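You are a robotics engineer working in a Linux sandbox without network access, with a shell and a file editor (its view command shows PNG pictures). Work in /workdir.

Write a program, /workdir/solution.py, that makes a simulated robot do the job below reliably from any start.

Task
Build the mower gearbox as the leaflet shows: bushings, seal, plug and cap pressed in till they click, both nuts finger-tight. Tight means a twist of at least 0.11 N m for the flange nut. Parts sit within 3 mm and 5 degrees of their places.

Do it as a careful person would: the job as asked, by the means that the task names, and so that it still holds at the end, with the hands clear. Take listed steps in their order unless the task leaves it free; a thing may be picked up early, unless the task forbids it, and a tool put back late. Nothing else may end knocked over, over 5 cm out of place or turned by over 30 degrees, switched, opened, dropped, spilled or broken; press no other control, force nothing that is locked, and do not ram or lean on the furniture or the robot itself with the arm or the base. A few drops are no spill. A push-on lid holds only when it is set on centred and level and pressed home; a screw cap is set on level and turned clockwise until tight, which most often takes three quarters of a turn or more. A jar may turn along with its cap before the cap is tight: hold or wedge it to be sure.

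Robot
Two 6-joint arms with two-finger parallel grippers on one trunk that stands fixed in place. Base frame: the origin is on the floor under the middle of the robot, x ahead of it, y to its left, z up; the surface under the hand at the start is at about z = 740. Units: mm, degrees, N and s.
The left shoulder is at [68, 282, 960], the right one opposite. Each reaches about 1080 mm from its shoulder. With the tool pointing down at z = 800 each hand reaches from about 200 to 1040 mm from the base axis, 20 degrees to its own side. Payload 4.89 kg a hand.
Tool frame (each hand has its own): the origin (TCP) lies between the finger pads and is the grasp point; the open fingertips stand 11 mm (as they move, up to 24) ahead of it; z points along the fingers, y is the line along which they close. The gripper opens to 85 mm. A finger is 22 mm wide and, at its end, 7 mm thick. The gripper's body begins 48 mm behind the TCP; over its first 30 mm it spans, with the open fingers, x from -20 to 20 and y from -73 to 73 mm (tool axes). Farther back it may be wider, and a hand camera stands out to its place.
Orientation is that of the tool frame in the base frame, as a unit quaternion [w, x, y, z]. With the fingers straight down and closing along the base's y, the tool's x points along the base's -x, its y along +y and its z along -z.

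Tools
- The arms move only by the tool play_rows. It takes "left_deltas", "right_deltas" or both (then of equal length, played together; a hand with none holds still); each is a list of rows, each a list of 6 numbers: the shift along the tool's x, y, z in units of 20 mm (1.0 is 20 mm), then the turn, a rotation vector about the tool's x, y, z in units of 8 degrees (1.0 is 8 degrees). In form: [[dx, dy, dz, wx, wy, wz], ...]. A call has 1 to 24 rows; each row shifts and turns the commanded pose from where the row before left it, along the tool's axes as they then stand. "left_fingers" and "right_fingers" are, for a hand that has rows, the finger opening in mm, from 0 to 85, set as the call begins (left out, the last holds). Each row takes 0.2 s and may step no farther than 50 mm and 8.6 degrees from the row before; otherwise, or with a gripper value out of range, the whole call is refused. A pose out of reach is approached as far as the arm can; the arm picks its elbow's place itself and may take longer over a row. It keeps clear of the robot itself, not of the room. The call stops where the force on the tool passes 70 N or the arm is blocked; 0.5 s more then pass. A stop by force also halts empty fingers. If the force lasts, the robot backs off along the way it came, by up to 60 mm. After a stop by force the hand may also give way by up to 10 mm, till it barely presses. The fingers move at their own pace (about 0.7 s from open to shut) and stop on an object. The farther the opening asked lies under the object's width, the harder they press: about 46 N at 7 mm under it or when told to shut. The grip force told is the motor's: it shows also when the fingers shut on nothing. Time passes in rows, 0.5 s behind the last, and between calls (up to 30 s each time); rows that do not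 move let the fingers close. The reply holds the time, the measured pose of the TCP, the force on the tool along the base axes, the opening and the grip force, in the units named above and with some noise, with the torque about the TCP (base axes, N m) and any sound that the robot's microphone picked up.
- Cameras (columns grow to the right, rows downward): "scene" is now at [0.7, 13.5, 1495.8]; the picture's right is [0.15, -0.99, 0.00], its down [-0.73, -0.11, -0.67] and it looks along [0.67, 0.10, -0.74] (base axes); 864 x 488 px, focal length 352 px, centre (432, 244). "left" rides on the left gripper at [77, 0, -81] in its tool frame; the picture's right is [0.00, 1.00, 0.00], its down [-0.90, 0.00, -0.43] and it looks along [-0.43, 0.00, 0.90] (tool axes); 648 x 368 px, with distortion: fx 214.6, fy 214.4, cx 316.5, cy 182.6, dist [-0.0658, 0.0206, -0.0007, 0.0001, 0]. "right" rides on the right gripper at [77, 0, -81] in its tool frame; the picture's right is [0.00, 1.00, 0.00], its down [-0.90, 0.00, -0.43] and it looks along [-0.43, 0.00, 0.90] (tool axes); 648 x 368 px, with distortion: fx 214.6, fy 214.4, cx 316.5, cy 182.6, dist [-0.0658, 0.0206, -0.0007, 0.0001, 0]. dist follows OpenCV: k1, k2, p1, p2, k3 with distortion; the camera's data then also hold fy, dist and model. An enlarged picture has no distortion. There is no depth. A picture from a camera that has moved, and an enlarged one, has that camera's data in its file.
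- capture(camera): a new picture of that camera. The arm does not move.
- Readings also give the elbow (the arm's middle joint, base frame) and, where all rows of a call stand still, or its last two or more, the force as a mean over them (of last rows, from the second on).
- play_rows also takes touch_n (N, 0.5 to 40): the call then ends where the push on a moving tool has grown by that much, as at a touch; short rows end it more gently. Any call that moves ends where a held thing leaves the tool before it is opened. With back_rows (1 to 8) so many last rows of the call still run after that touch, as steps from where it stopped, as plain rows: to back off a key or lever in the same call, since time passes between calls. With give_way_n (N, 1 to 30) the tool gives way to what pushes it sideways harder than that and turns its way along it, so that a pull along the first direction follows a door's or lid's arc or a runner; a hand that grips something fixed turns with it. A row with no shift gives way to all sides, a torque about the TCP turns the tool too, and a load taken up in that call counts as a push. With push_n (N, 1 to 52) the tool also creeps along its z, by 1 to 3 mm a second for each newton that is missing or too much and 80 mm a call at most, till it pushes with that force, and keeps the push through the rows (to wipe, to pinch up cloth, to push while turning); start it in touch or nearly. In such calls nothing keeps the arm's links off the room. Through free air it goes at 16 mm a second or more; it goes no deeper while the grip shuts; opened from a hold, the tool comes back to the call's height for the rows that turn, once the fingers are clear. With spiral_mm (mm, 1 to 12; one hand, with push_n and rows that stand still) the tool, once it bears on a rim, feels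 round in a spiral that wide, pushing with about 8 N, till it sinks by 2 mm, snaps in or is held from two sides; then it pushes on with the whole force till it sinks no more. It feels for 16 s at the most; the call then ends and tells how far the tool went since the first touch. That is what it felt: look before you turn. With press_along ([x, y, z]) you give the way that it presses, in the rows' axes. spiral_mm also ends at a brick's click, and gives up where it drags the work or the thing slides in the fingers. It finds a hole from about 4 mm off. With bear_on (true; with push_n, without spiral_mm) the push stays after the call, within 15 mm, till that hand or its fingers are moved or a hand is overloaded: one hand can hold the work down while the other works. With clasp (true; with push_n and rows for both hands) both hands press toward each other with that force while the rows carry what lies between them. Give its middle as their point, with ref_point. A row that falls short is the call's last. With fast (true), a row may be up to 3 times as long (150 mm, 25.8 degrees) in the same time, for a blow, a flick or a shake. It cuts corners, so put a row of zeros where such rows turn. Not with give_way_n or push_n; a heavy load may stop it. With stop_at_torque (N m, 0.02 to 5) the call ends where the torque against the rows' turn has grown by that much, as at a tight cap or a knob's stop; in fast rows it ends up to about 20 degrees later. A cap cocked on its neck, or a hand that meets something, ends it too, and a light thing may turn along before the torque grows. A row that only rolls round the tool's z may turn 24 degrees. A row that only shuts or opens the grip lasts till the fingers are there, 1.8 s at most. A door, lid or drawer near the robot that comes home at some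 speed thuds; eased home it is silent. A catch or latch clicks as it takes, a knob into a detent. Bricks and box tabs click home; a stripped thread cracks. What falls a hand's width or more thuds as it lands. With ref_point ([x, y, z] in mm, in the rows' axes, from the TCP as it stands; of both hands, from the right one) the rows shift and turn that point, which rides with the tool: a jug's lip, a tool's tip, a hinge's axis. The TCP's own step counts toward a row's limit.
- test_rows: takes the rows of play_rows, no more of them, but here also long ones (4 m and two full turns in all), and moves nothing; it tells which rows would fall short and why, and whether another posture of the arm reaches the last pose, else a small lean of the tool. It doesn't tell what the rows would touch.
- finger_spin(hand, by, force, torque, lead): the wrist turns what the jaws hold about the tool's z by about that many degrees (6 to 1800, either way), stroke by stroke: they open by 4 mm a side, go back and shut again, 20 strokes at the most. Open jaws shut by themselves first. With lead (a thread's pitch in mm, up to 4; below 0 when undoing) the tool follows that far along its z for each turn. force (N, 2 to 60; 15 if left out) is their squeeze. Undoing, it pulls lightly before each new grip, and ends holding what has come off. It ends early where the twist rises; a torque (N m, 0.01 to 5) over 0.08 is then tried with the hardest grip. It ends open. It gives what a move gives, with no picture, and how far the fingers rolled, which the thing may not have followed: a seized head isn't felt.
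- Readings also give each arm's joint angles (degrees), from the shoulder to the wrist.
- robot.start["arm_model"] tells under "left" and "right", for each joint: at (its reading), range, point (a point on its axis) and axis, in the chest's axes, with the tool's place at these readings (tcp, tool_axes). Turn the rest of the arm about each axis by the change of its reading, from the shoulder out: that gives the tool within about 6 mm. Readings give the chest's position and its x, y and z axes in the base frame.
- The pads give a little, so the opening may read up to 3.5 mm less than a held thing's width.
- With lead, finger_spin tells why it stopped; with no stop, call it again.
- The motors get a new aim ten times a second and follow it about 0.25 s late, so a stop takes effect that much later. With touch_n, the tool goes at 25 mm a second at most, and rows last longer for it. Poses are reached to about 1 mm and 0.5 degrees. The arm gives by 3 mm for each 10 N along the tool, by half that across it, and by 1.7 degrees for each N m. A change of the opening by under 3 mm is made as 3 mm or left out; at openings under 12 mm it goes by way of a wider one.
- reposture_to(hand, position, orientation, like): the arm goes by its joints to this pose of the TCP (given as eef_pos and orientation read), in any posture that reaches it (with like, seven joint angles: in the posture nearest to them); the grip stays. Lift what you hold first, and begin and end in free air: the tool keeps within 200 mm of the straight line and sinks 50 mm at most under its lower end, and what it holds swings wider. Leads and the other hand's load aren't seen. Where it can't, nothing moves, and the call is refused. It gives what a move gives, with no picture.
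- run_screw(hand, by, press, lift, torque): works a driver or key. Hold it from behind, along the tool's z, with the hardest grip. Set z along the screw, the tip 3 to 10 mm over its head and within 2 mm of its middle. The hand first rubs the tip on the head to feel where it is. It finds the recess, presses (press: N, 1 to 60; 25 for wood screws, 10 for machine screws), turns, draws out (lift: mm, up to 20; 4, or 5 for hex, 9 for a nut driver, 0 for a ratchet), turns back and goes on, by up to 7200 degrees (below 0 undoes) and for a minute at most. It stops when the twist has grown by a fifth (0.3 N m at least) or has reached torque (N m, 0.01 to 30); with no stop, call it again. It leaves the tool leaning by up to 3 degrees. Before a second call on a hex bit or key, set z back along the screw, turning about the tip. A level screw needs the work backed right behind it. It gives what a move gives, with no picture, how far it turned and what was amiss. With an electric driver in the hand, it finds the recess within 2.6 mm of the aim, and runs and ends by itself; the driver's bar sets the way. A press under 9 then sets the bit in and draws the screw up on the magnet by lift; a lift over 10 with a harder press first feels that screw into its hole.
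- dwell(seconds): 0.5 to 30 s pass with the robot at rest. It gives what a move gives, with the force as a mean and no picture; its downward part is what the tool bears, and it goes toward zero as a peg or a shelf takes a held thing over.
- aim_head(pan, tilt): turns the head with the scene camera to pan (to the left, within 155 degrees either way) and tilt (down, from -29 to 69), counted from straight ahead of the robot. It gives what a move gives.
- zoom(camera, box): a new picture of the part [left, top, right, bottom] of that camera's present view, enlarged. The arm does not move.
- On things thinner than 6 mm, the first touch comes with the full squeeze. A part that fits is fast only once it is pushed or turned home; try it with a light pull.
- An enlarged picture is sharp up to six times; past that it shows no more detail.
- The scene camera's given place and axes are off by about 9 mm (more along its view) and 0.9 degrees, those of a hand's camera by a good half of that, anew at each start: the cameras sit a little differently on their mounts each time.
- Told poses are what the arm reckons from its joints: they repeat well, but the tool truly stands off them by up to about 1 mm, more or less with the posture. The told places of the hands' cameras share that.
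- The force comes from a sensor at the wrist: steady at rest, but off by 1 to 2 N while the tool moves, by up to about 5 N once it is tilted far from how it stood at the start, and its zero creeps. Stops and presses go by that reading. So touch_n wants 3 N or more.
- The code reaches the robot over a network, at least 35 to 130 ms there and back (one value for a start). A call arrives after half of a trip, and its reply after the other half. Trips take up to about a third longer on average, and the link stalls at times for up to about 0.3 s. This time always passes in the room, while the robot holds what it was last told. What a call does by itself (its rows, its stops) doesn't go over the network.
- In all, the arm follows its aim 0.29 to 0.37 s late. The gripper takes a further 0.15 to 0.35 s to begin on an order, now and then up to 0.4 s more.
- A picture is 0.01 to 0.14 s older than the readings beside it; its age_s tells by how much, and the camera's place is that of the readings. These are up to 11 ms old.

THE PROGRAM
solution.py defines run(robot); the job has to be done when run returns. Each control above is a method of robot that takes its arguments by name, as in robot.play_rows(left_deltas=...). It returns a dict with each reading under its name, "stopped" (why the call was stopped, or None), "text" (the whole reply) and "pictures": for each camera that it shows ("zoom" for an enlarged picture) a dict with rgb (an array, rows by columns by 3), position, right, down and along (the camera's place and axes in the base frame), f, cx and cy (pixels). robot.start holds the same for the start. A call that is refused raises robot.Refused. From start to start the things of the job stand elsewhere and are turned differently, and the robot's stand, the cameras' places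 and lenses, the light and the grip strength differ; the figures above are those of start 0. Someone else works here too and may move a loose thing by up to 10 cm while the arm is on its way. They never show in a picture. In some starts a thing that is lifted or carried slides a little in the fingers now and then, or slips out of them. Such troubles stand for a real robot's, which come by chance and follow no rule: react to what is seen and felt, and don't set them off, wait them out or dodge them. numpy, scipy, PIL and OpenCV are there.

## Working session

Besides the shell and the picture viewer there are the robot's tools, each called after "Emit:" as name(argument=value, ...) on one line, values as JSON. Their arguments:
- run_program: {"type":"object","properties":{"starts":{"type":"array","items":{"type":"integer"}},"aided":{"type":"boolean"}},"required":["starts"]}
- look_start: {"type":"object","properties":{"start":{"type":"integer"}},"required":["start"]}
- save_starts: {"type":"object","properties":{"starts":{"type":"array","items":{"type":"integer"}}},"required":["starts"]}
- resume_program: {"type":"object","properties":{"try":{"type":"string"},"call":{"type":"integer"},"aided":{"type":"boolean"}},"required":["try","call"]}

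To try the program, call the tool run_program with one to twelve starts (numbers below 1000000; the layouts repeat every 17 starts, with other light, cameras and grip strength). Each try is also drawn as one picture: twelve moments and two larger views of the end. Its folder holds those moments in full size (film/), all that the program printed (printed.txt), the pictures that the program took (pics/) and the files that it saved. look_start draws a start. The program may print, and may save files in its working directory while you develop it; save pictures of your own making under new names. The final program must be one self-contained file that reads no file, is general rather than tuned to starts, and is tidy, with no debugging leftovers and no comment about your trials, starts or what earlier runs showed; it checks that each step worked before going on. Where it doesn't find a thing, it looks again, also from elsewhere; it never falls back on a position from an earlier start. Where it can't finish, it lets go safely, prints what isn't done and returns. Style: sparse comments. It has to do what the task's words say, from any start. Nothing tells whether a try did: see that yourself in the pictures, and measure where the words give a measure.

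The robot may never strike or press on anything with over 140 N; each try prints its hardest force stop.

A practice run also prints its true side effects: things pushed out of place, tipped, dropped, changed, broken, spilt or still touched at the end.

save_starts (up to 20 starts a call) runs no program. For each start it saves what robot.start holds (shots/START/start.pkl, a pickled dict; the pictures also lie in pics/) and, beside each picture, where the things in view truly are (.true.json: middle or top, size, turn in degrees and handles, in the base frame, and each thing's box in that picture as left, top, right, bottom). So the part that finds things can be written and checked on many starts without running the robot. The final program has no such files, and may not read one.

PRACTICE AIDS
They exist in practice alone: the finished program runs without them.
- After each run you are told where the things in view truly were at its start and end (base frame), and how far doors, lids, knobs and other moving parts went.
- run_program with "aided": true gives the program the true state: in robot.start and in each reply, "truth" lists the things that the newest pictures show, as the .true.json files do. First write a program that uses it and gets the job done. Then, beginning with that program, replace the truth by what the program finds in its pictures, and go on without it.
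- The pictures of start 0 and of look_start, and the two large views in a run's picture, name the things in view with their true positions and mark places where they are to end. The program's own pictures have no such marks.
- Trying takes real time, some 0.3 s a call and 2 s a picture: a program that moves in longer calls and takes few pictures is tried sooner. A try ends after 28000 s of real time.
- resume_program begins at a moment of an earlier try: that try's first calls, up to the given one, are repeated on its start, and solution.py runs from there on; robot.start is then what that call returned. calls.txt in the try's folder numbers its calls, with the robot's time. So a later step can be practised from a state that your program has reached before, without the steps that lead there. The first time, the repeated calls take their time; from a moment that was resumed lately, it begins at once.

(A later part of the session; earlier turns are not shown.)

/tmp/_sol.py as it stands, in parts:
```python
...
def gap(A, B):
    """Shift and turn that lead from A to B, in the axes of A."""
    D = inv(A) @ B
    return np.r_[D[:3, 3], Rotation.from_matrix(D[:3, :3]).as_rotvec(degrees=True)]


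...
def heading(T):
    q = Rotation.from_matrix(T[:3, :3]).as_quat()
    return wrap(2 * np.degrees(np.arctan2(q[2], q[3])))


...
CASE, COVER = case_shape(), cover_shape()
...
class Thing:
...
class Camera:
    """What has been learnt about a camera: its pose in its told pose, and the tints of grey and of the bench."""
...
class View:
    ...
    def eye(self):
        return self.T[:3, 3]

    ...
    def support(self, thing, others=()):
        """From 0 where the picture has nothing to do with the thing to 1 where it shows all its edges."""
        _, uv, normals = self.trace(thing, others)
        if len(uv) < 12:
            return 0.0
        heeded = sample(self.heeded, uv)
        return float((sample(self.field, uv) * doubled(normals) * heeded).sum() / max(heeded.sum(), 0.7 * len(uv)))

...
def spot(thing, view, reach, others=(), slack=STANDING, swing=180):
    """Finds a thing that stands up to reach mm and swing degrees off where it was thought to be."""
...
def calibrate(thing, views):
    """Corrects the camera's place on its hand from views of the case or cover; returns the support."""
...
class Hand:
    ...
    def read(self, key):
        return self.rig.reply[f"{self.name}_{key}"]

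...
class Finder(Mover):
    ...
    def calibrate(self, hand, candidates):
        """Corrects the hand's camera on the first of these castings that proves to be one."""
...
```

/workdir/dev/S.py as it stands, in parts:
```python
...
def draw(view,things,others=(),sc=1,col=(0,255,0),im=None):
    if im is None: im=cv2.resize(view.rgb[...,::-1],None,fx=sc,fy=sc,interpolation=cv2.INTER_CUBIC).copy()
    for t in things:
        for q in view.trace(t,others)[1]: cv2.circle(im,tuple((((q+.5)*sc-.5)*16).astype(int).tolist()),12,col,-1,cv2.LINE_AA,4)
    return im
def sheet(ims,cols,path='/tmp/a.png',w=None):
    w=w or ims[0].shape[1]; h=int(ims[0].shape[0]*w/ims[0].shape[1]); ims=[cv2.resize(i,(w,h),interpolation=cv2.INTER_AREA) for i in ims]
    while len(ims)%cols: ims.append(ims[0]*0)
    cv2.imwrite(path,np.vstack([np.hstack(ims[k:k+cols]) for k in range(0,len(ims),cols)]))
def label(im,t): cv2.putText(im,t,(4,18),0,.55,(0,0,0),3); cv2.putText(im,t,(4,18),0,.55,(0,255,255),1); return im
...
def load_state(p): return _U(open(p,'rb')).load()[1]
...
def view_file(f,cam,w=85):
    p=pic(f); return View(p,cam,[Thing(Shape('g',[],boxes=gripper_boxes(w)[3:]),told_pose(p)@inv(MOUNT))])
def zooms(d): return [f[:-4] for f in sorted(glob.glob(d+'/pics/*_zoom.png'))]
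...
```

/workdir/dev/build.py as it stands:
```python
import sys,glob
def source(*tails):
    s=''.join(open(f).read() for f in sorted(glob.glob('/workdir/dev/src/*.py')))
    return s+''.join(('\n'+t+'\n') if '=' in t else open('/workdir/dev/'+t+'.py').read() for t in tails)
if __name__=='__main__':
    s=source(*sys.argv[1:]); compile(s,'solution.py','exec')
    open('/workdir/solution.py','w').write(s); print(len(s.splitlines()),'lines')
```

```bash
cd /workdir; cat dev/src/70_job.py; cat dev/devhooks.py; cat dev/tail_drop.py dev/tail_run.py; cat dev/S.py dev/lg.sh dev/lf.sh
```

```text
# ---------------------------------------------------------------- the gearbox

# Where a part's foot ends up in the case. Then heights over that place: where it can first touch,
# under which it is surely in, and where teeth or flats that do not match would stop it.
Seat = namedtuple("Seat", "shape x y z entry inside mesh", defaults=(None,))
LEAFLET = [
    *(Seat(BUSHING, x, 0, 4.3, 7.7, 5.3) for x in BORES),
    Seat(INPUT, BORES[0], 0, 3.5, 12.5, 2.5),
    Seat(IDLER, BORES[1], 0, 3.5, 12.5, 2.5),
    Seat(CLUSTER, BORES[1], 0, 16, 42.5, 2.5, 10.7),
    Seat(OUTPUT, BORES[2], 0, 3.5, 19.5, 2.5, 19.5),
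    *(Seat(DOWEL, x, y, 13, 11, 2.5) for x, y in DOWEL_HOLES),
    Seat(COVER, 0, 0, 24, 47, 2.5),
    *(Seat(NUT, x, y, 57, 14, 9.3) for x, y in STUDS),
    Seat(PLUG, BORES[1], 0, 61, 8, 5),
    Seat(SEAL, BORES[2], 0, 69, 22.2, 16),
    Seat(PULLEY, BORES[0], 0, 69, 25.8, 2.5, 13.5),
    Seat(CAP, BORES[0], 0, 84.5, 10.3, 6),
]
PRESSED = (BUSHING, PLUG, SEAL, CAP)
MATES = {CLUSTER: INPUT, OUTPUT: CLUSTER, PULLEY: INPUT}
TWIST, LEAD, THREAD = 0.17, 1.25, 7.4
ATTEMPTS = 12


class Builder(Handler):
    def __init__(self, robot):
        super().__init__(robot)
        self.done = []

    def seat_pose(self, seat, yaw=0.0):
        return self.case.T @ move(seat.x, seat.y, seat.z) @ turn(z=yaw)

    def mate(self, seat):
        return next((other for other in self.built if other.shape is MATES.get(seat.shape)), None)

    def phase(self, seat):
        """A turn in the case that lets a part go on, and after how many degrees the next one comes."""
        if seat.shape not in MATES:
            return 0, 360 if seat.shape is COVER else 15
        mate = heading(inv(self.case.T) @ self.built[self.mate(seat)].T)
        return (mate, 60) if seat.shape is PULLEY else ((180 - wrap(mate, 30) * 12) / 26, 360 / 26)

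    def seatings(self, hand, seat, hold):
        """The turns in the case with which this hand can fit the part, the best first."""
        cloud, found = self.cloud(self.case.place), []
        first, every = self.phase(seat)
        for yaw in first + np.arange(0, 359, every):
            T = self.seat_pose(seat, yaw) @ inv(hold)
            if hand.reaches(T) and hand.reaches(above(T, CRUISE - seat.z), -10):
                room = clearance(above(T, 3), min(GRIPS[seat.shape].width + 9, 85), cloud)
                across = abs(wrap(heading(T @ DOWN) - heading(self.case.T), 180))
                found.append((min(room, 8) - across / 30 - abs(hand.roll(T)) / 60, room, yaw))
        return [yaw for _, room, yaw in sorted(found, reverse=True) if room > 0.5]

    def bring_case(self):
        """Moves the case to where the hands can work on it, if it stands too awkwardly."""
        if not self.holder():
            places = np.array([self.case.place, *self.places_for(self.case)[:1]])
            burden = self.burden(places)
            note("burden", burden, places)
            if burden[0] < burden[-1] + 2.5:
                return
            self.take_to_move([self.case])
        self.put_down(self.holder())

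    def fetch(self, seat):
        """Takes up a part for the seat, if possible so that the same hand can fit it."""
        if not any(thing.shape is seat.shape for thing in self.bench.loose):
            self.look_again(True)
        things = [thing for thing in self.bench.loose if thing.shape is seat.shape]
        if not things:
            raise Trouble(f"the {seat.shape.name} was not found")
        for thing in things:
            if thing.shape in KIT:
                self.set_right(thing)
        things.sort(key=lambda thing: norm(thing.place - self.case.place))
        for pitch, thing in product(PITCHES, things):
            for plan in self.grasps(thing, pitch, GRIPS[seat.shape]):
                if self.seatings(plan.hand, seat, planned_hold(plan)):
                    return self.take(plan)
        return self.take_to_move(things)

    def supply(self, seat):
        """A hand that holds a part so that it can fit it; a part that is held badly is put down and taken anew."""
        for _ in range(3):
            if not self.holder():
                self.fetch(seat)
            hand = self.holder()
            if hand.grasp is GRIPS[seat.shape] and hand.misses < 2 and self.seatings(hand, seat, hand.hold):
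                return hand
            self.put_down(hand)
        raise Trouble(f"the {seat.shape.name} cannot be brought to its place")

    def hover(self, hand, T):
        """A pose at the height of this one from which the camera sees the gearbox past the load."""
        eye, middle, poses = (T @ hand.mount)[:3, 3], apply(self.case.T, (0, 0, 24)), []
        sideways = sorted((135, -135), key=lambda y: hand.stretch(T @ move(y=-y)))
        for slant, aside in product((12, 18, 5), sideways if hand.load.shape is COVER else [0]):
            ray = (T @ turn(y=-slant))[:3, 2]
            seen = eye + ray * (middle[2] - eye[2]) / ray[2] + aside * T[:3, 1]
            poses.append(move(*(middle - seen)[:2]) @ T)
        return next((P for P in poses if hand.reaches(P, -10) and self.leeway(hand, [T, P]) > 10), T)

    def work_in(self, hand, seat, goal):
        """Lowers the load into its seat, feeling for the hole and the teeth; returns the height that is left."""
        left, twists = hand.lower(goal, 6 if seat.shape in (NUT, SEAL) else 8), [0.5, -0.25, 0.5]
        while left > seat.inside:
            if seat.mesh and abs(left - seat.mesh) < 3.5:
                if not twists:
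                    break
                goal = goal @ hand.hold @ turn(z=twists.pop(0) * self.phase(seat)[1]) @ inv(hand.hold)
                hand.go((above(hand.aim, 5), 5), (above(goal, left + 5), 5))
                left = hand.lower(goal, 8)
                continue
            before = left
            for options in (dict(count=5), dict(spiral_mm=3)):
                if left > max(before - 1.5, seat.inside):
                    hand.press(12, **options)
                    left = hand.pose[2, 3] - goal[2, 3]
                    note("spiral" if "spiral_mm" in options else "push", left, gap(goal, hand.pose))
            goal = move(*hand.pose[:2, 3] - goal[:2, 3]) @ goal
            if left > before - 1.5:
                break
        return left

    def insert(self, hand, seat):
        yaw = self.seatings(hand, seat, hand.hold)[0]

        def seated(height=0.0):
            return above(self.seat_pose(seat, yaw) @ inv(hand.hold), height)

        self.travel(hand, self.hover(hand, seated(CRUISE - seat.z)))
        hand.misses += 1
        self.measure_load(hand)
        self.measure_gearbox(hand)
        if not any(abs(wrap(other - yaw)) < 1 for other in self.seatings(hand, seat, hand.hold)):
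            raise Trouble(f"the {seat.shape.name} cannot be fitted as it is held")
        self.travel(hand, seated(seat.entry + 18))
        self.measure_load(hand)
        hand.go((seated(seat.entry + 14), 6), (seated(seat.entry + 4), 6))
        left = self.work_in(hand, seat, seated())
        if not -4.5 < left <= seat.inside:
            raise Trouble(f"the {seat.shape.name} did not go in")
        self.shift_gearbox(move(*(hand.load.place - self.seat_pose(seat)[:3, 3])[:2]) @ self.casting().T)
        thing = self.built[seat] = self.release(hand)
        thing.T = above(self.seat_pose(seat, heading(inv(self.case.T) @ thing.T)), THREAD * (seat.shape is NUT))

    def upright(self, hand, thing, height, opening, yaws):
        """The fingers straight down on a fitted part's axis, turned as little as room allows."""
        cloud, point = self.cloud(thing.place, thing), apply(thing.T, (0, 0, height + fingertip(opening)))
        poses = [tool(point, yaw) for yaw in sorted(yaws, key=lambda yaw: abs(wrap(yaw - heading(hand.aim @ DOWN))))]
        poses = [T for T in poses if hand.reaches(T, -8)]
        if not poses:
            raise Trouble(f"the {thing.shape.name} is out of reach")
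        return max(poses, key=lambda T: min(clearance(T, opening, cloud), 1))

    def press_home(self, seat):
        """Presses with the fingertips, for the seal astride its shaft, till the part clicks."""
        thing, opening = self.built[seat], 12.5 * (seat.shape is SEAL)
        hand = self.hand_for(thing.place)
        top = self.upright(hand, thing, seat.shape.height, opening, heading(hand.aim @ DOWN) + np.arange(0, 360, 15))
        self.travel(hand, above(top, seat.inside + 4))
        hand.grip(opening)
        hand.lower(top, 4)
        for force, count in ((50, 12), (52, 20)):
            hand.press(force, count)
            left = hand.pose[2, 3] - top[2, 3]
            note("press", seat.shape.name, left, self.rig.clicked)
            if self.rig.clicked:
                break
        if self.rig.play({hand: hand.rows([(above(top, 8), 10), None])}, 2 * opening):
            hand.aim = hand.pose
        hand.settle()
        if not self.rig.clicked:
            raise Trouble(f"the {seat.shape.name} did not click")

    def tighten(self, seat):
        """Runs the nut down, the fingers following it, till the wrist feels the twist."""
        nut, grip, stopped = self.built[seat], GRIPS[NUT], None
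        hand = self.hand_for(nut.place)
        pose = self.upright(hand, nut, grip.tip + 0.5, grip.width, heading(nut.T) + np.arange(0, 360, 60))
        self.travel(hand, pose, grip.width + 9)
        over, bottom = pose[2, 3] - nut.place[2], self.seat_pose(seat)[2, 3]
        for _ in range(11):
            nut.T = above(nut.T, -min(LEAD * 300 / 360, nut.place[2] - bottom))
            reply = self.rig.call("finger_spin", hand=hand.name, by=300, force=20, torque=TWIST, lead=LEAD)
            stopped = reply["stopped"]
            hand.aim = hand.pose
            note("spin", nut.place[2] - bottom, nut.place[2] + over - hand.pose[2, 3], [k for k in reply if k[:4] not in ("left", "righ")])
            if stopped:
                break
            if abs(nut.place[2] + over - hand.aim[2, 3]) > 1:
                hand.go(above(hand.aim, nut.place[2] + over - hand.aim[2, 3]))
        hand.grip(grip.width + 9)
        if "torque asked" not in (stopped or "") or nut.place[2] > bottom + 2.5:
            raise Trouble("the nut did not come tight")
        nut.T = self.seat_pose(seat)

    def check(self, seat):
        """Sees that a part is in its place and how it is turned there."""
        thing = self.built[seat]
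        hand = self.hand_for(thing.place)
        for aside in (0, 80):
            self.look_at(hand, apply(thing.T, (0, 0, seat.shape.height)), heading(hand.aim @ DOWN) + aside, 180, 0, 18)
            self.measure_gearbox(hand)
            seen, view, others = Thing(seat.shape, thing.T), hand.snap(thing.skin(), 6), self.things(thing)
            fit(seen, [view], (0.6, 0.6, 1, 0.1, 0.1, 3), (2, 1.5, 1), others)
            support = fit_best(seen, view, phases(seen), (0.6, 0.6, 1, 0.1, 0.1, 3), (1, 0.7, 0.5, 0.3), others)
            note("verify", seat.shape.name, support, gap(thing.T, seen.T))
            show("verify", view, [seen], others)
            if support > 0.42 and norm(seen.place - thing.place) < 3:
                thing.T = thing.T @ turn(z=heading(inv(thing.T) @ seen.T))
                return
        if seat not in self.done:
            del self.built[seat]
            self.bench.loose += [thing] * (seat.shape is COVER)
            raise self.lost(thing)

    def install(self, seat):
        if seat in self.built:
            self.check(seat)
        else:
            if self.mate(seat) and not self.holder():
                self.check(self.mate(seat))
            hand = self.supply(seat)
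            self.rig.clicked = False
            self.insert(hand, seat)
        if seat.shape in PRESSED:
            self.press_home(seat)
        elif seat.shape is NUT:
            self.tighten(seat)
        else:
            self.check(seat)
        self.done.append(seat)

    def recover(self, looks):
        """Takes up the state that a failed step has left; returns how often it has looked round by now."""
        for hand in self.hands:
            hand.aim = hand.pose
            if not hand.load and not self.parked(hand):
                hand.grip(hand.opening + 6)
        hand = self.holder()
        if hand and not self.still_held(hand):
            thing, hand.load = hand.load, None
            note("dropped", thing.shape.name, thing.place)
            seat = next((seat for seat in LEAFLET if seat not in self.done), LEAFLET[-1])
            if thing.shape is seat.shape and lean(thing.T) < 5 and norm((thing.T - self.seat_pose(seat))[:2, 3]) < 6:
                self.built[seat], thing.T = thing, self.seat_pose(seat, heading(inv(self.case.T) @ thing.T))
            else:
                thing.T = move(*thing.middle[:2], hand.camera.bench) @ turn(z=heading(thing.T))
                self.bench.loose += [thing] * (thing.shape is COVER)
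                self.doubt = thing
        if self.doubt is None:
            return looks
        self.look_again(looks % 2 == 1)
        return looks + 1

    def still_held(self, hand):
        if hand.opening < hand.width - 4:
            return False
        try:
            self.measure_load(hand)
        except Trouble:
            return hand.opening > hand.width - 1
        return True

    def persist(self, step, *arguments):
        """Repeats a step till it has worked."""
        looks = 0
        for attempt in range(ATTEMPTS):
            try:
                if attempt:
                    looks = self.recover(looks)
                return step(*arguments)
            except Trouble as trouble:
                note("TROUBLE", trouble)
                if attempt == ATTEMPTS - 1:
                    raise

    def withdraw(self):
        """Puts down what is still held and takes the hands away."""
        if self.holder():
            self.put_down(self.holder())
        for hand in self.hands:
            self.park(hand)


def run(robot):
    builder = Builder(robot)
    try:
        builder.persist(builder.explore)
        builder.persist(builder.bring_case)
        for seat in LEAFLET:
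            builder.persist(builder.install, seat)
        print("The gearbox is built.")
    except Trouble as trouble:
        print(f"Stopped: {trouble}. Not done:", ", ".join(seat.shape.name for seat in LEAFLET if seat not in builder.done))
    try:
        builder.persist(builder.withdraw)
    except Trouble as trouble:
        print(f"The hands are not clear: {trouble}.")

import pickle, time, os, traceback
np.set_printoptions(suppress=True, precision=2, linewidth=250)
LOG = open('log.txt', 'w', buffering=1)
def note(*a):
    LOG.write('      ' + ' '.join('%.2f' % x if isinstance(x, (float, np.floating)) else str(x) for x in a) + '\n')
class Spy:
    def __init__(s, robot, n=0): s.r, s.n, s.start, s.Refused, s.t0 = robot, n, robot.start, robot.Refused, time.time(); s.truth = robot.start.get('truth')
    def __getattr__(s, name):
        def f(**k):
            s.n += 1; r = getattr(s.r, name)(**k); s.truth = r.get('truth', s.truth)
            if name not in ('zoom', 'capture'):
                o = ' '.join(f"{a}={len(b) if a.endswith('deltas') else round(b, 1) if isinstance(b, float) else b}" for a, b in k.items()).replace('_deltas', '')
                hs = [h for h in ('left', 'right') if h + '_deltas' in k or k.get('hand') == h]
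                st = ' '.join(f"{r[h + '_eef_pos']} F{r[h + '_ft_force']} w{r[h + '_gripper_width']}" for h in hs)
                extra = [l for l in r['text'].split('\n') if not l.startswith(('time', 'left_', 'right_', 'left joints', 'right joints', 'chest', 'head pan'))]
                LOG.write(f"#{s.n} t={r.get('time')} r={time.time()-s.t0:.0f} {name.replace('play_rows', '')} {o} {st} {' | '.join(extra).replace('the force on the tool changed by as much as was asked; the commanded pose now lies on the row' + chr(39) + 's line, as far along as the tool got', 'TOUCH')}\n")
            return r
        return f
class P(pickle.Pickler):
    def persistent_id(s, o):
        if isinstance(o, Spy): return 'robot'
        if isinstance(o, (type, Shape, Grip)):
            for k, v in globals().items():
                if v is o: return k
class U(pickle.Unpickler):
    def persistent_load(s, k): return s.robot if k == 'robot' else globals()[k]
def save(job, tag):
    n = job.rig.robot.n
    P(open(f'state_{tag}.pkl', 'wb')).dump((n, job)); LOG.write(f'=== state {tag} at call {n}\n')
def load(spy, path):
    u = U(open(path, 'rb')); u.robot = spy; spy.n, job = u.load(); return job
def show(tag, view, things, others=()):
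    """dev: overlay picture and everything needed to refit offline"""
    os.makedirs('v', exist_ok=True); n = len(os.listdir('v')) // 2
    im = np.ascontiguousarray(view.rgb[..., ::-1]).copy(); raw = cv2.imencode('.png', im)[1]
    for t in things:
        for q in view.trace(t, others)[1]: cv2.circle(im, tuple((q * 16).astype(int).tolist()), 10, (0, 255, 0), -1, cv2.LINE_AA, 4)
    cv2.imwrite(f'v/{n:03d}_{tag}.jpg', im)
    P(open(f'v/{n:03d}_{tag}.pkl', 'wb')).dump(dict(png=raw, told=view.told, K=view.K, camera=view.camera, blockers=view.blockers, things=list(things), others=list(others)))
    note('view', n, tag)

CENTRES = [(576,249),(770,197),(855,-20),(608,101),(688,-42),(695,50),(425,143),(637,73),(865,212),(700,-37),(914,2),(527,94),(694,74),(534,37),(825,48),(584,-87),(656,57)]
def layout(robot):
    t = robot.start.get('truth') or []; t = t['things'] if isinstance(t, dict) else t
    for x in t:
        if x['name'] == 'gear case': return int(norm(np.subtract(CENTRES, x['centre'][:2]), axis=1).argmin())
NAME = {CASE: 'gear case', COVER: 'gear cover', BUSHING: 'bronze bushing', INPUT: 'input shaft', IDLER: 'idler shaft', CLUSTER: 'cluster gear', OUTPUT: 'output gear', DOWEL: 'dowel pin', NUT: 'flange nut', PLUG: 'vent plug', SEAL: 'oil seal', PULLEY: 'drive pulley', CAP: 'push cap'}
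_full = run
_examine = Finder.examine
def truths(job): t = job.rig.robot.truth or []; return t['things'] if isinstance(t, dict) else t
def examine(job, thing):
    ok = _examine(job, thing)
    LOG.write(f"EXAM {thing.shape.name} {ok} lean={lean(thing.T):.0f} {thing.middle} true={[(t['centre'], t['tilt']) for t in truths(job) if t['name'] == NAME[thing.shape] and norm(thing.middle[:2] - t['centre'][:2]) < 60]}\n")
    return ok
Finder.examine = examine
_strays = Bench.strays
def strays(B, views, shapes, known):
    for v in views[:2] * (len(views) < 5): show('wide', v, [], known)
    return _strays(B, views, shapes, known)
Bench.strays = strays
def slip(job, hand, path):
    """dev: plays the path with the fingers opened, then shuts them again as after a real slip"""
    w = hand.opening; load, hand.load = hand.load, None
    job.rig.play({hand: hand.rows([*path, None])}, min(w + 14, 85)); hand.aim = hand.pose; hand.grip(max(hand.grasp.width - 10, 0)); hand.load = load
    load.T = hand.pose @ hand.hold
    LOG.write(f"DROP {load.shape.name} at {load.middle}\n")
    raise Trouble('injected slip')
def run(robot):
    if DROPS is not None and layout(robot) not in DROPS: return _full(robot)
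    spy = Spy(robot)
    if RESUME: job = load(spy, RESUME[0])
    else: job = Builder(spy); job.persist(job.explore); save(job, -1)
    rng = np.random.default_rng(int(abs(robot.start['left_eef_pos'][0]) * 10) + SEED); t0 = job.rig.reply['time']
    def drop(thing):
        for pitch in PITCHES:
            plans = job.grasps(thing, pitch, GRIPS[thing.shape])
            if plans: break
        else: return
        job.take(plans[0]); hand = plans[0].hand
        places = job.bench.free_places(Thing(PULLEY, thing.T), job.things(), 5)
        if rng.random() < ONTOP: places = np.vstack([apply(t.T, rng.uniform(-1, 1, (9, 3)) * (60, 30, 0)) for t in job.things() if t.shape in LEDGES])
        places = places[hand.spans(places, 60) & (places[:, 0] > 500)]
        if not len(places): return job.put_down(hand)
        P = places[rng.integers(len(places))]; yaw = hand.plane(tool(P, 0))[0]
        d = turn(z=rng.uniform(0, 360))[:3, 0] * rng.uniform(0.2, 1); T = tool(P - 60 * d, yaw, rng.choice([0, 0, 25, -25])); T = above(T, BENCH + CRUISE - hand.lowest(T))
        job.travel(hand, T); state['dropped'] = True
        slip(job, hand, [(move(*100 * d) @ T, 25 * norm(d) + 5)])
    def step(thing):
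        if job.holder(): job.put_down(job.holder())
        if not state['dropped'] and thing in job.bench.loose and job.bench.stands(thing): drop(thing)
        if sum(t.shape is thing.shape for t in job.bench.loose) < KIT[thing.shape][0]: job.look_again(True)
        things = [t for t in job.bench.loose if t.shape is thing.shape]
        if len(things) < KIT[thing.shape][0]: raise Trouble('not found')
        for t in things: job.set_right(t)
    out = []; global ATTEMPTS; ATTEMPTS = 5
    order = [s for s in KIT for _ in range(KIT[s][0])]; rng.shuffle(order)
    for k, shape in enumerate(FIRST + order):
        if job.rig.reply['time'] - t0 > SECONDS: break
        things = [t for t in job.bench.loose if t.shape is shape]; state = dict(dropped=False); t1 = job.rig.reply['time']
        if len(things) < KIT[shape][0]: continue
        save(job, k)
        try: job.persist(step, things[rng.integers(len(things))]); res = 'ok'
        except Trouble as t: res = 'FAIL ' + str(t)
        except Exception: res = 'CRASH'; note(traceback.format_exc())
        if res != 'ok':
            for h in job.hands:
                h.aim = h.pose
                if h.load: job.release(h)
            job.bench.loose = [t for t in job.bench.loose if t.shape not in KIT or job.bench.stands(t)]
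        out.append(f"{shape.name[:6]} {res} {job.rig.reply['time'] - t1:.0f}"); LOG.write('RESULT ' + out[-1] + '\n')
    print(' | '.join(out))
    for h in job.hands: job.park(h)
DROPS, SEED, ONTOP, SECONDS, FIRST = None, 0, 0.35, 600, []
RESUME, LAST = None, 99
_Builder = Builder
def run(robot):
    import resource
    spy = Spy(robot); first = -1
    if RESUME: job = load(spy, RESUME[0]); first = RESUME[1]
    else: job = Builder(spy); job.persist(job.explore)
    try:
        if first < 0: save(job, -1); job.persist(job.bring_case)
        for k, seat in enumerate(LEAFLET):
            if k < first: continue
            save(job, k); note('mem', resource.getrusage(0).ru_maxrss // 1024, 'cpu', time.process_time())
            if k == LAST: return
            job.persist(job.install, seat)
        print('The gearbox is built.')
    except Trouble as t: print('Stopped', len(job.done), t)
    except Exception: print(traceback.format_exc()); note(traceback.format_exc()); return
    try: job.persist(job.withdraw)
    except Trouble as t: print('not clear', t)
    print('troubles:', [l.strip()[8:70] for l in open('log.txt') if 'TROUBLE' in l][:10])
import sys,pickle,glob,json,time; sys.path.insert(0,'/workdir/dev')
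from build import source
open('/tmp/_sol.py','w').write(source())
exec(compile(source(),'/tmp/_sol.py','exec'))
np.set_printoptions(suppress=True,precision=2,linewidth=200)
def draw(view,things,others=(),sc=1,col=(0,255,0),im=None):
    if im is None: im=cv2.resize(view.rgb[...,::-1],None,fx=sc,fy=sc,interpolation=cv2.INTER_CUBIC).copy()
    for t in things:
        for q in view.trace(t,others)[1]: cv2.circle(im,tuple((((q+.5)*sc-.5)*16).astype(int).tolist()),12,col,-1,cv2.LINE_AA,4)
    return im
def sheet(ims,cols,path='/tmp/a.png',w=None):
    w=w or ims[0].shape[1]; h=int(ims[0].shape[0]*w/ims[0].shape[1]); ims=[cv2.resize(i,(w,h),interpolation=cv2.INTER_AREA) for i in ims]
    while len(ims)%cols: ims.append(ims[0]*0)
    cv2.imwrite(path,np.vstack([np.hstack(ims[k:k+cols]) for k in range(0,len(ims),cols)]))
def label(im,t): cv2.putText(im,t,(4,18),0,.55,(0,0,0),3); cv2.putText(im,t,(4,18),0,.55,(0,255,255),1); return im
NAMES={'gear case':CASE,'gear cover':COVER,'bronze bushing':BUSHING,'input shaft':INPUT,'idler shaft':IDLER,'cluster gear':CLUSTER,'output gear':OUTPUT,'dowel pin':DOWEL,'flange nut':NUT,'vent plug':PLUG,'oil seal':SEAL,'drive pulley':PULLEY,'push cap':CAP}
def truth(start):
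    out=[]
    for f in glob.glob(f'/workdir/shots/{start%17}/pics/*.true.json'):
        for t in json.load(open(f))['things']:
            if not any(o['name']==t['name'] and o['centre']==t['centre'] for o in out): out.append(t)
    return out
def view_of(r,fix,w=85): return View(r,fix,[Thing(Shape('g',[],boxes=gripper_boxes(w)[3:]),r['tcp'])])
def load_survey(d):
    o=pickle.load(open(d+'/survey.pkl','rb')); fix={h:Camera() for h in ('left','right')}; V={}; info={}
    for h in fix:
        n,T,raws=o[h+'_cal']; sh={'case':CASE,'cover':COVER}[n]; vs=[view_of(r,fix[h]) for r in raws]; th=Thing(sh,T)
        q=calibrate(th,vs)
        info[h]=(th,q,vs); V[h]=[view_of(r,fix[h]) for r in o['tiles'][h]]
    return o,fix,V,info
class _U(pickle.Unpickler):
    def persistent_load(s,k): return None if k=='robot' else globals()[k]
    def find_class(s,m,n): return globals()[n] if n in globals() and not m.startswith(('numpy','builtins')) else super().find_class(m,n)
def load_state(p): return _U(open(p,'rb')).load()[1]
def note(*a): print("   ",*["%.2f"%x if isinstance(x,(float,np.floating)) else x for x in a])
def bench_map(job,sc=3):
    B=job.bench; im=np.dstack([B.wood*90+B.sure*25,B.wood*90+B.sure*25,B.wood*90+B.covered*40]).astype('u1')
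    for p in B.strangers: ij=np.int32((p[:2]-LOW)/CELL+.5); im[ij[0],ij[1]]=(0,(p[2]>830)*160,min(120+p[2]-740,255))
    im=cv2.resize(im,None,fx=sc,fy=sc,interpolation=cv2.INTER_NEAREST)
    for t in job.things(): ij=np.clip(np.int32((t.skin()[:,:2]-LOW)/CELL*sc+.5),0,np.array(im.shape[:2])-1); im[ij[:,0],ij[:,1]]=(0,255,0)
    return np.ascontiguousarray(im[::-1,::-1])
def pic(f):
    j=json.load(open(f+'.json')); j['rgb']=cv2.imread(f+'.png')[...,::-1].copy(); return j
MOUNT=move(77,0,-81); MOUNT[:3,:3]=np.c_[[0,1,0],[-0.9011,0,-0.4336],[-0.4336,0,0.9011]]
def view_file(f,cam,w=85):
    p=pic(f); return View(p,cam,[Thing(Shape('g',[],boxes=gripper_boxes(w)[3:]),told_pose(p)@inv(MOUNT))])
def zooms(d): return [f[:-4] for f in sorted(glob.glob(d+'/pics/*_zoom.png'))]
def scan_views(d):
    z=zooms(d)[:16]; cams=[Camera(),Camera()]
    return [[view_file(f,cams[k]) for f in z[k::2]] for k in (0,1)]
def show(*a): pass
def load_view(f):
    d=_U(open(f,'rb')).load(); T=d['told']; K=d['K']
    p=dict(rgb=cv2.imdecode(d['png'],1)[...,::-1].copy(),position=T[:3,3],right=T[:3,0],down=T[:3,1],along=T[:3,2],f=K[0,0],cx=K[0,2],cy=K[1,2])
    return View(p,d['camera'],d['blockers']),d['things'],d['others']
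#!/bin/bash
# lg.sh run_dir from_state to_state [width]
awk -v a="=== state $2 " -v b="=== state $3 " 'index($0,a){p=1} index($0,b){p=0} p' $1/log.txt | grep -v " view " | sed -e 's/the held thing/HELD/' | cut -c1-${4:-330}
#!/bin/bash
/workdir/dev/lg.sh $1 $2 $3 999 | grep -v -E "^#[0-9]+ t=[0-9.]+ r=[0-9]+  (left|right)=[0-9]+ (right=[0-9]+ )?(left_fingers=[0-9.]+ |right_fingers=[0-9.]+ )?\[.*w[0-9.]+ $" | grep -v -E "^      (mem|second|inspect|gripped|plan) " | sed -e 's/; the commanded pose is now the measured one//; s/press_along=\[[^]]*\]/along/; s/ by=1800 force=20 torque=0.2 lead=1.2//; s/ r=[0-9]*//; s/the twist at the wrist rose to the torque asked for/TORQUE/; s/tool went since the first touch/went/; s/stopped in row \([0-9]*\) ([a-z]* hand)/row \1/' | cut -c1-${4:-230}
```

```bash
cd /workdir; ls runs/020_start40/ runs/020_start40/v | head -40; sed -n 1,90p runs/020_start40/log.txt | cut -c1-330
```

```text
runs/020_start40/:
calls.txt
film
film.png
log.txt
pics
printed.txt
solution.py
state_-1.pkl
state_0.pkl
state_1.pkl
v

runs/020_start40/v:
000_inspect.jpg
000_inspect.pkl
001_second.jpg
001_second.pkl
002_wide.jpg
002_wide.pkl
003_wide.jpg
003_wide.pkl
004_examine.jpg
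004_examine.pkl
005_examine.jpg
005_examine.pkl
006_examine.jpg
006_examine.pkl
007_examine.jpg
007_examine.pkl
008_examine.jpg
008_examine.pkl
009_examine.jpg
009_examine.pkl
010_examine.jpg
010_examine.pkl
011_examine.jpg
011_examine.pkl
012_inspect.jpg
012_inspect.pkl
#1 t=2.1 r=4  left=7 [399.8, 519.8, 1009.2] F[0.6, -0.2, -0.3] w85.0 
#2 t=5.4 r=10  right=13 [399.5, -519.7, 1010.1] F[0.5, 0.1, 0.3] w85.0 
#3 t=8.5 r=17  left=12 right=12 [489.8, 459.8, 973.2] F[-0.1, -0.3, -0.3] w85.0 [489.9, -59.6, 973.6] F[-0.2, -0.2, 0.1] w85.0 
#6 t=10.4 r=23  left=5 right=5 [665.8, 459.3, 973.1] F[-0.4, 0.2, -0.2] w85.0 [665.8, -60.8, 973.0] F[-0.7, -0.1, 0.0] w85.0 
#9 t=12.4 r=29  left=5 right=5 [840.2, 459.5, 973.3] F[-0.2, -0.3, -0.6] w85.0 [839.7, -59.0, 975.3] F[0.2, 0.2, -0.2] w85.0 
#12 t=14.3 r=35  left=4 right=4 [944.8, 456.7, 1037.3] F[-0.3, 0.4, -0.1] w85.0 [911.3, -96.9, 1027.5] F[-0.1, -0.7, -0.4] w85.0 
#15 t=16.8 r=42  left=7 right=7 [927.0, 218.4, 1033.4] F[-0.6, 0.2, 0.4] w85.0 [945.1, -327.4, 1037.0] F[0.5, -0.8, 0.0] w85.0 
#18 t=18.4 r=48  left=4 right=4 [840.6, 199.9, 973.2] F[0.7, 0.3, 0.1] w85.0 [840.7, -319.0, 974.5] F[0.6, 0.4, -0.1] w85.0 
#21 t=20.5 r=54  left=5 right=5 [665.3, 198.8, 972.8] F[0.3, 0.1, 0.3] w85.0 [665.2, -320.0, 973.0] F[-0.1, 0.6, -0.1] w85.0 
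#24 t=22.6 r=60  left=5 right=5 [490.3, 198.6, 972.8] F[0.2, 0.4, 0.2] w85.0 [490.8, -319.7, 973.7] F[0.0, -0.2, -0.2] w85.0 
#27 t=29.0 r=76  right=6 [400.6, -519.5, 1009.4] F[-0.3, 0.8, 0.2] w85.0 
#28 t=33.5 r=84  left=19 [405.8, 130.4, 958.8] F[-0.5, -0.3, 0.2] w85.0 
#30 t=36.4 r=90  left=10 [382.4, 247.4, 940.3] F[1.0, -1.7, -0.8] w85.0 
#32 t=39.0 r=97  left=9 [489.3, 116.4, 943.4] F[-0.4, 0.4, -0.1] w85.0 
#34 t=43.0 r=105  left=16 [420.1, 164.2, 958.0] F[0.7, -0.2, -0.2] w85.0 
#36 t=44.6 r=109  left=4 [421.4, 240.0, 917.7] F[0.6, -1.6, -0.5] w85.0 
      calibrated left case 0.66 [-3.34  8.25 10.93  1.68  0.49  0.17] 737.29 [0.06 0.01]
#38 t=48.5 r=117  left=13 [399.0, 520.1, 1009.7] F[0.1, -0.2, -0.5] w85.0 
#39 t=52.3 r=125  right=15 [472.4, -230.1, 945.3] F[0.3, 0.1, -0.6] w85.0 
#41 t=55.1 r=132  right=10 [391.1, -142.0, 928.2] F[1.1, -0.1, 0.4] w85.0 
#43 t=57.7 r=140  right=9 [551.0, -196.2, 931.2] F[0.0, 0.0, -0.4] w85.0 
#45 t=61.7 r=150  right=16 [465.6, -193.8, 945.1] F[0.2, -0.2, -0.1] w85.0 
#47 t=63.3 r=155  right=4 [426.9, -129.0, 904.6] F[2.1, 0.2, 0.5] w85.0 
      calibrated right cover 0.86 [ 2.34  3.67 -2.32 -0.33  0.28 -0.17] 739.51 [0.11 0.03]
      stock [('bushing', [638.0, -35.0, 740.0]), ('vent plug', [684.0, 162.0, 737.0]), ('oil seal', [635.0, 136.0, 737.0]), ('push cap', [748.0, 77.0, 740.0]), ('bushing', [681.0, 121.0, 740.0]), ('flange nut', [626.0, 18.0, 740.0]), ('output gear', [595.0, 113.0, 740.0]), ('dowel pin', [589.0, 487.0, 737.0]), ('bushing', [548.0
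#49 t=77.3 r=198  right=19 right_fingers=0.0 [510.7, 195.7, 774.4] F[0.1, 0.2, -0.3] w0.0 
#50 t=79.1 r=203  touch_n=4 right=9 [510.7, 195.8, 763.9] F[0.0, 0.2, 0.0] w0.0 stopped in row 6 (right hand): TOUCH
      lower 0.99 [-0.36 -0.63 -0.99  0.11  0.04 -0.03]
#51 t=80.6 r=208  push_n=6 right=4 [510.7, 195.8, 763.9] F[-1.3, -1.5, 6.1] w0.0 
#52 t=82.0 r=211  right=4 [509.4, 196.0, 786.7] F[0.3, -0.1, -1.3] w0.0 
      bench right 0.99 740.50
#53 t=87.2 r=225  right=22 [398.1, -519.8, 1009.7] F[0.1, 0.8, -0.3] w0.0 
#54 t=91.3 r=238  left=17 left_fingers=0.0 [511.4, 196.5, 771.7] F[-0.5, 0.2, 0.8] w0.0 
#55 t=92.9 r=242  touch_n=4 left=9 [510.4, 196.4, 763.9] F[0.6, -0.1, 0.6] w0.0 stopped in row 5 (left hand): TOUCH
      lower 3.21 [-0.31  0.47 -3.21 -0.1   0.13 -0.33]
#56 t=94.4 r=247  push_n=6 left=4 [511.1, 196.3, 763.8] F[-1.0, 0.8, 5.6] w0.0 
#57 t=95.8 r=253  left=4 [509.7, 196.1, 785.8] F[0.1, -0.5, -0.5] w0.0 
      bench left 3.11 740.40
=== state -1 at call 57
=== state 0 at call 57
      plan bushing left 8.92 300.00 0 40 [681.   121.26 739.51]
#58 t=99.2 r=263  left=12 left_fingers=40.0 [714.9, 67.1, 908.1] F[-0.3, -0.3, -0.3] w39.9 
      inspect bushing 0.95 [ 1.63 -0.13  1.  ] 0.00
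      view 0 inspect
#60 t=101.9 r=272  left=9 left_fingers=40.0 [682.6, 120.9, 784.6] F[0.0, 0.1, 0.4] w39.9 
      second 0.08 [0.06 0.47 0.01]
      view 1 second
      TROUBLE the bushing is not where it was
#62 t=103.5 r=277  left=2 left_fingers=45.9 [682.6, 121.0, 784.7] F[0.2, 0.0, 0.4] w45.8 
#63 t=106.8 r=287  left=13 [712.1, 54.0, 989.4] F[-0.1, -0.2, -1.0] w45.8 
#65 t=108.7 r=294  left=5 [712.2, 193.9, 989.4] F[-0.4, -0.2, 0.0] w45.8 
      gone bushing [638.   -34.74 739.51]
      view 2 wide
      view 3 wide
      stray [634. -32.] 0.64 False 0.77 0.52 0.00 1.10
      stray [634. -32.] 0.64 False 0.21 2.86 99.00 0.13
      stray [634. -32.] 0.64 False 0.30 2.02 90.00 0.33
      stray [678. 120.] 0.61 False 0.80 0.25 1.54 1.14
      stray [678. 120.] 0.61 False 0.19 1.40 99.00 0.52
      stray [678. 120.] 0.61 False 0.24 2.00 90.00 0.24
      stray [810. 372.] 0.41 False 0.25 2.08 67.00 -0.00
      stray [810. 372.] 0.41 False 0.46 1.16 0.00 0.75
      stray [810. 372.] 0.41 False 0.36 0.95 0.00 0.38
      stray [554.  -8.] 0.38 False 0.34 1.61 67.00 0.38
      stray [554.  -8.] 0.38 False 0.17 2.07 99.00 0.15
      stray [554.  -8.] 0.38 False 0.48 1.79 90.00 0.52
      stray [ 734. -168.] 0.34 False 0.30 1.35 0.00 0.14
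      stray [ 734. -168.] 0.34 False 0.18 1.92 0.00 -0.05
      stray [ 734. -168.] 0.34 False 0.20 4.65 90.00 -0.92
      stray [ 750. -184.] 0.28 False 0.39 0.99 67.00 0.38
      stray [ 750. -184.] 0.28 False 0.20 1.85 99.00 0.05
      stray [ 750. -184.] 0.28 False 0.27 2.05 90.00 -0.09
      stray [558. 116.] 0.27 False 0.10 2.69 67.00 -0.39
      stray [558. 116.] 0.27 False 0.11 0.94 99.00 0.23
      stray [558. 116.] 0.27 False 0.28 1.34 90.00 0.26
      stray [614.  16.] 0.22 False 0.31 1.23 67.00 0.29
      stray [614.  16.] 0.22 False 0.20 2.69 99.00 -0.11
      stray [614.  16.] 0.22 False 0.21 2.84 0.00 -0.38
      stray [758. 252.] 0.21 False 0.58 1.19 70.30 0.69
      stray [758. 252.] 0.21 False 0.27 1.74 99.00 0.34
      stray [758. 252.] 0.21 False 0.37 2.44 90.00 0.02
      stray [758. 320.] 0.19 False 0.64 0.92 67.00 0.80
      stray [758. 320.] 0.19 False 0.35 1.71 99.00 0.50
      stray [758. 320.] 0.19 False 0.40 1.78 0.00 0.13
      stray [622. 144.] 0.18 False 0.28 1.77 67.00 0.05
      stray [622. 144.] 0.18 False 0.15 2.65 99.00 -0.25
      stray [622. 144.] 0.18 False 0.30 1.33 90.00 0.22
      stray [786. 356.] 0.18 False 0.28 2.44 67.00 -0.30
      stray [786. 356.] 0.18 False 0.46 1.16 0.00 0.53
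      stray [786. 356.] 0.18 False 0.33 2.66 90.00 -0.29
```

```bash
cd /workdir; grep -h "calibrated" runs/01[5-9]*/log.txt runs/020*/log.txt | cut -c1-140; ls runs/020_start40/pics | head -60
```

```text
      calibrated left case 0.92 [-0.8  -0.78  8.75 -0.08  0.12 -0.03] 739.66 [0.13 0.08]
      calibrated right cover 0.85 [ 0.51 -2.72 -2.47  0.26  0.38  0.17] 740.03 [0.11 0.06]
      calibrated left case 0.92 [ 0.94  2.38  4.81 -0.21  0.34  0.19] 738.68 [0.1  0.07]
      calibrated right cover 0.87 [-2.82  2.61  0.88 -0.36  0.03  0.25] 739.28 [0.11 0.08]
      calibrated left case 0.94 [-0.13 -3.05 10.01  0.22  0.42 -0.04] 739.98 [0.08 0.01]
      calibrated right cover 0.87 [ 5.01  0.73 -3.49 -0.67  0.09 -0.25] 739.49 [0.09 0.01]
      calibrated left case 0.93 [-0.99  0.59  1.67 -0.17 -0.06 -0.32] 740.31 [0.1  0.05]
      calibrated right cover 0.83 [-2.77 -3.93  6.6   0.13 -0.53 -0.32] 739.28 [0.16 0.08]
      calibrated left case 0.93 [-3.96  6.22 -9.97  0.28 -0.34  0.05] 739.62 [0.1  0.07]
      calibrated right cover 0.86 [  0.32   2.37 -10.16   0.04  -0.11   0.25] 740.15 [0.15 0.09]
      calibrated left cover 0.85 [ 3.94 -1.13  6.17 -0.06  0.26  0.03] 739.94 [0.11 0.06]
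      calibrated right cover 0.88 [-0.53 -3.67 -3.17 -0.04 -0.17 -0.22] 739.97 [0.13 0.03]
      calibrated left case 0.94 [-0.8  -3.62 -7.6  -0.26 -0.26 -0.15] 738.48 [0.08 0.03]
      calibrated right case 0.93 [-0.21 -3.22  0.71  0.62 -0.39  0.37] 740.14 [0.08 0.02]
      calibrated left case 0.93 [-5.38  3.57 -0.08 -0.08  0.    0.08] 740.40 [0.06 0.02]
      calibrated right cover 0.88 [ 0.51  1.57  1.83  0.05 -0.15 -0.33] 739.61 [0.12 0.08]
      calibrated left case 0.94 [  3.89  -2.69 -14.75  -0.08   0.42   0.52] 739.38 [0.09 0.07]
      calibrated right cover 0.86 [ 5.67 -1.46 -1.12 -0.16  0.11  0.4 ] 740.24 [0.06 0.06]
      calibrated left case 0.93 [ 2.49 -4.49  7.83  0.26  0.33  0.06] 739.39 [0.03 0.  ]
      calibrated right case 0.56 [-4.78 -3.15 10.35 -0.29  0.09 -0.82] 734.15 [0.06 0.03]
      calibrated left case 0.93 [-7.61 -0.21 -6.75  0.5  -0.13 -0.13] 739.83 [0.04 0.04]
      calibrated right case 0.93 [-1.09 -4.14  7.51 -0.14  0.27  0.08] 739.31 [0.02 0.03]
      calibrated left case 0.94 [-8.11  3.07  8.29  0.47 -0.35 -0.34] 738.92 [0.09 0.05]
      calibrated right case 0.93 [-0.07  0.06  3.43  0.05  0.57 -0.17] 740.24 [0.06 0.07]
      calibrated left case 0.93 [ 4.42  4.65 -6.57 -0.18 -0.31  0.23] 740.14 [0.07 0.02]
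      calibrated right cover 0.83 [-0.18  1.83 -3.99 -0.16 -0.04 -0.2 ] 739.89 [0.15 0.06]
      calibrated left case 0.92 [ 6.96 -0.09 -0.74  0.3  -0.46 -0.32] 739.10 [0.1  0.04]
      calibrated right cover 0.86 [-3.65  1.4  -2.73  0.14 -0.47 -0.35] 739.73 [0.11 0.03]
      calibrated left case 0.95 [-4.19 -2.27 12.72 -0.42  0.66 -0.18] 739.34 [0.06 0.01]
      calibrated right cover 0.86 [ 2.22  3.78 -2.31 -0.33  0.29 -0.13] 739.62 [0.11 0.04]
      calibrated left case 0.91 [-3.51  0.41 -2.16 -0.22  0.21  0.39] 739.15 [0.1  0.06]
      calibrated right cover 0.83 [-2.76 -0.31  0.45 -0.07 -0.33  0.14] 740.39 [0.17 0.1 ]
      calibrated left case 0.56 [-1.03  1.81  3.82 -0.27 -0.61  0.26] 741.64 [0.09 0.03]
      calibrated right cover 0.85 [ 1.47  2.54 11.91 -0.16  0.36 -0.3 ] 740.10 [0.16 0.08]
      calibrated left cover 0.84 [-0.21 -4.21 11.95  0.03  0.23  0.77] 739.23 [0.09 0.07]
      calibrated right cover 0.87 [-1.34 -7.26 -4.08  0.13 -0.87 -0.4 ] 740.42 [0.05 0.06]
      calibrated left case 0.93 [ 3.63 -2.05  1.9   0.28 -0.69  0.18] 740.13 [0.07 0.05]
      calibrated right case 0.93 [  0.39  -0.66 -13.84  -0.58  -0.14   0.08] 738.95 [0.05 0.05]
      calibrated left case 0.94 [ 0.17  5.15  5.94 -0.2  -0.38 -0.13] 739.96 [0.12 0.08]
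      calibrated right cover 0.87 [ 4.81  2.53  6.81 -0.73  0.47 -0.33] 739.11 [0.12 0.06]
      calibrated left case 0.94 [  4.19  -2.89 -14.09  -0.07   0.37   0.56] 738.73 [0.09 0.07]
      calibrated right cover 0.87 [ 6.1  -1.33 -0.7  -0.11 -0.01  0.45] 739.98 [0.06 0.07]
      calibrated left case 0.94 [-8.62  2.57  8.45  0.4  -0.24 -0.4 ] 738.68 [0.09 0.05]
      calibrated right case 0.93 [-0.37 -0.45  3.87 -0.01  0.65 -0.25] 739.70 [0.06 0.07]
      calibrated left case 0.66 [-3.34  8.25 10.93  1.68  0.49  0.17] 737.29 [0.06 0.01]
      calibrated right cover 0.86 [ 2.34  3.67 -2.32 -0.33  0.28 -0.17] 739.51 [0.11 0.03]
000_left.json
000_left.png
000_right.json
000_right.png
000_scene.json
000_scene.png
005_zoom.json
005_zoom.png
006_zoom.json
006_zoom.png
009_zoom.json
009_zoom.png
010_zoom.json
010_zoom.png
012_zoom.json
012_zoom.png
013_zoom.json
013_zoom.png
015_zoom.json
015_zoom.png
016_zoom.json
016_zoom.png
019_zoom.json
019_zoom.png
020_zoom.json
020_zoom.png
022_zoom.json
022_zoom.png
023_zoom.json
023_zoom.png
025_zoom.json
025_zoom.png
026_zoom.json
026_zoom.png
029_zoom.json
029_zoom.png
030_zoom.json
030_zoom.png
034_zoom.json
034_zoom.png
037_zoom.json
037_zoom.png
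039_zoom.json
039_zoom.png
042_zoom.json
042_zoom.png
044_zoom.json
044_zoom.png
048_zoom.json
048_zoom.png
051_zoom.json
051_zoom.png
053_zoom.json
053_zoom.png
056_zoom.json
056_zoom.png
058_zoom.json
058_zoom.png
073_zoom.json
073_zoom.png
```

```bash
cd /workdir; grep -H "calibrated" runs/*/log.txt | awk '$5<0.8' | cut -c1-160; cat > /tmp/c1.py <<'E'
exec(open('/workdir/dev/S.py').read())
import sys
d=sys.argv[1]; k=int(sys.argv[2]); z=zooms(d); cam=Camera()
views=[view_file(f,cam) for f in z[16+5*k:21+5*k]]
job=load_state(d+'/state_-1.pkl')
th=Thing(CASE,job.case.T); print(th.place,heading(th.T))
ims=[]
for v in views:
    own=Thing(CASE,th.T); s=spot(own,v,25,slack=(3,3,5,0.3,0.3,3),swing=5); print(s,gap(th.T,own.T))
    ims.append(label(draw(v,[own]),'%.2f'%s))
sheet(ims,3,w=600)
print(calibrate(th,views),gap(np.eye(4),cam.fix),[v.support(th) for v in views])
E
python3 /tmp/c1.py runs/020_start40 0
```

```text
runs/019_start30/log.txt:      calibrated right case 0.56 [-4.78 -3.15 10.35 -0.29  0.09 -0.82] 734.15 [0.06 0.03]
runs/019_start43/log.txt:      calibrated left case 0.56 [-1.03  1.81  3.82 -0.27 -0.61  0.26] 741.64 [0.09 0.03]
runs/020_start40/log.txt:      calibrated left case 0.66 [-3.34  8.25 10.93  1.68  0.49  0.17] 737.29 [0.06 0.01]
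[422.33 143.95 740.  ] 115.57984492591777
0.5502630147757697 [ 0.13 -8.39 -0.84  0.14 -0.22  0.03]
0.8861196805023006 [ 8.18 -4.    8.27  0.2  -0.5  -0.25]
0.5976002984814214 [ 3.35  1.76  0.99  0.26 -0.15 -0.13]
0.6697766946035932 [-8.09  1.02  1.96 -0.01  0.27 -0.08]
0.6107747454325686 [-3.6  -1.66  0.84  0.11  0.12 -0.45]
0.5468213040495181 [ 0.33  2.69 10.52  0.15 -0.31  0.32] [0.5604745679549324, 0.36309771849783856, 0.5894933193281087, 0.6188234418360299, 0.6022174726306809]
```

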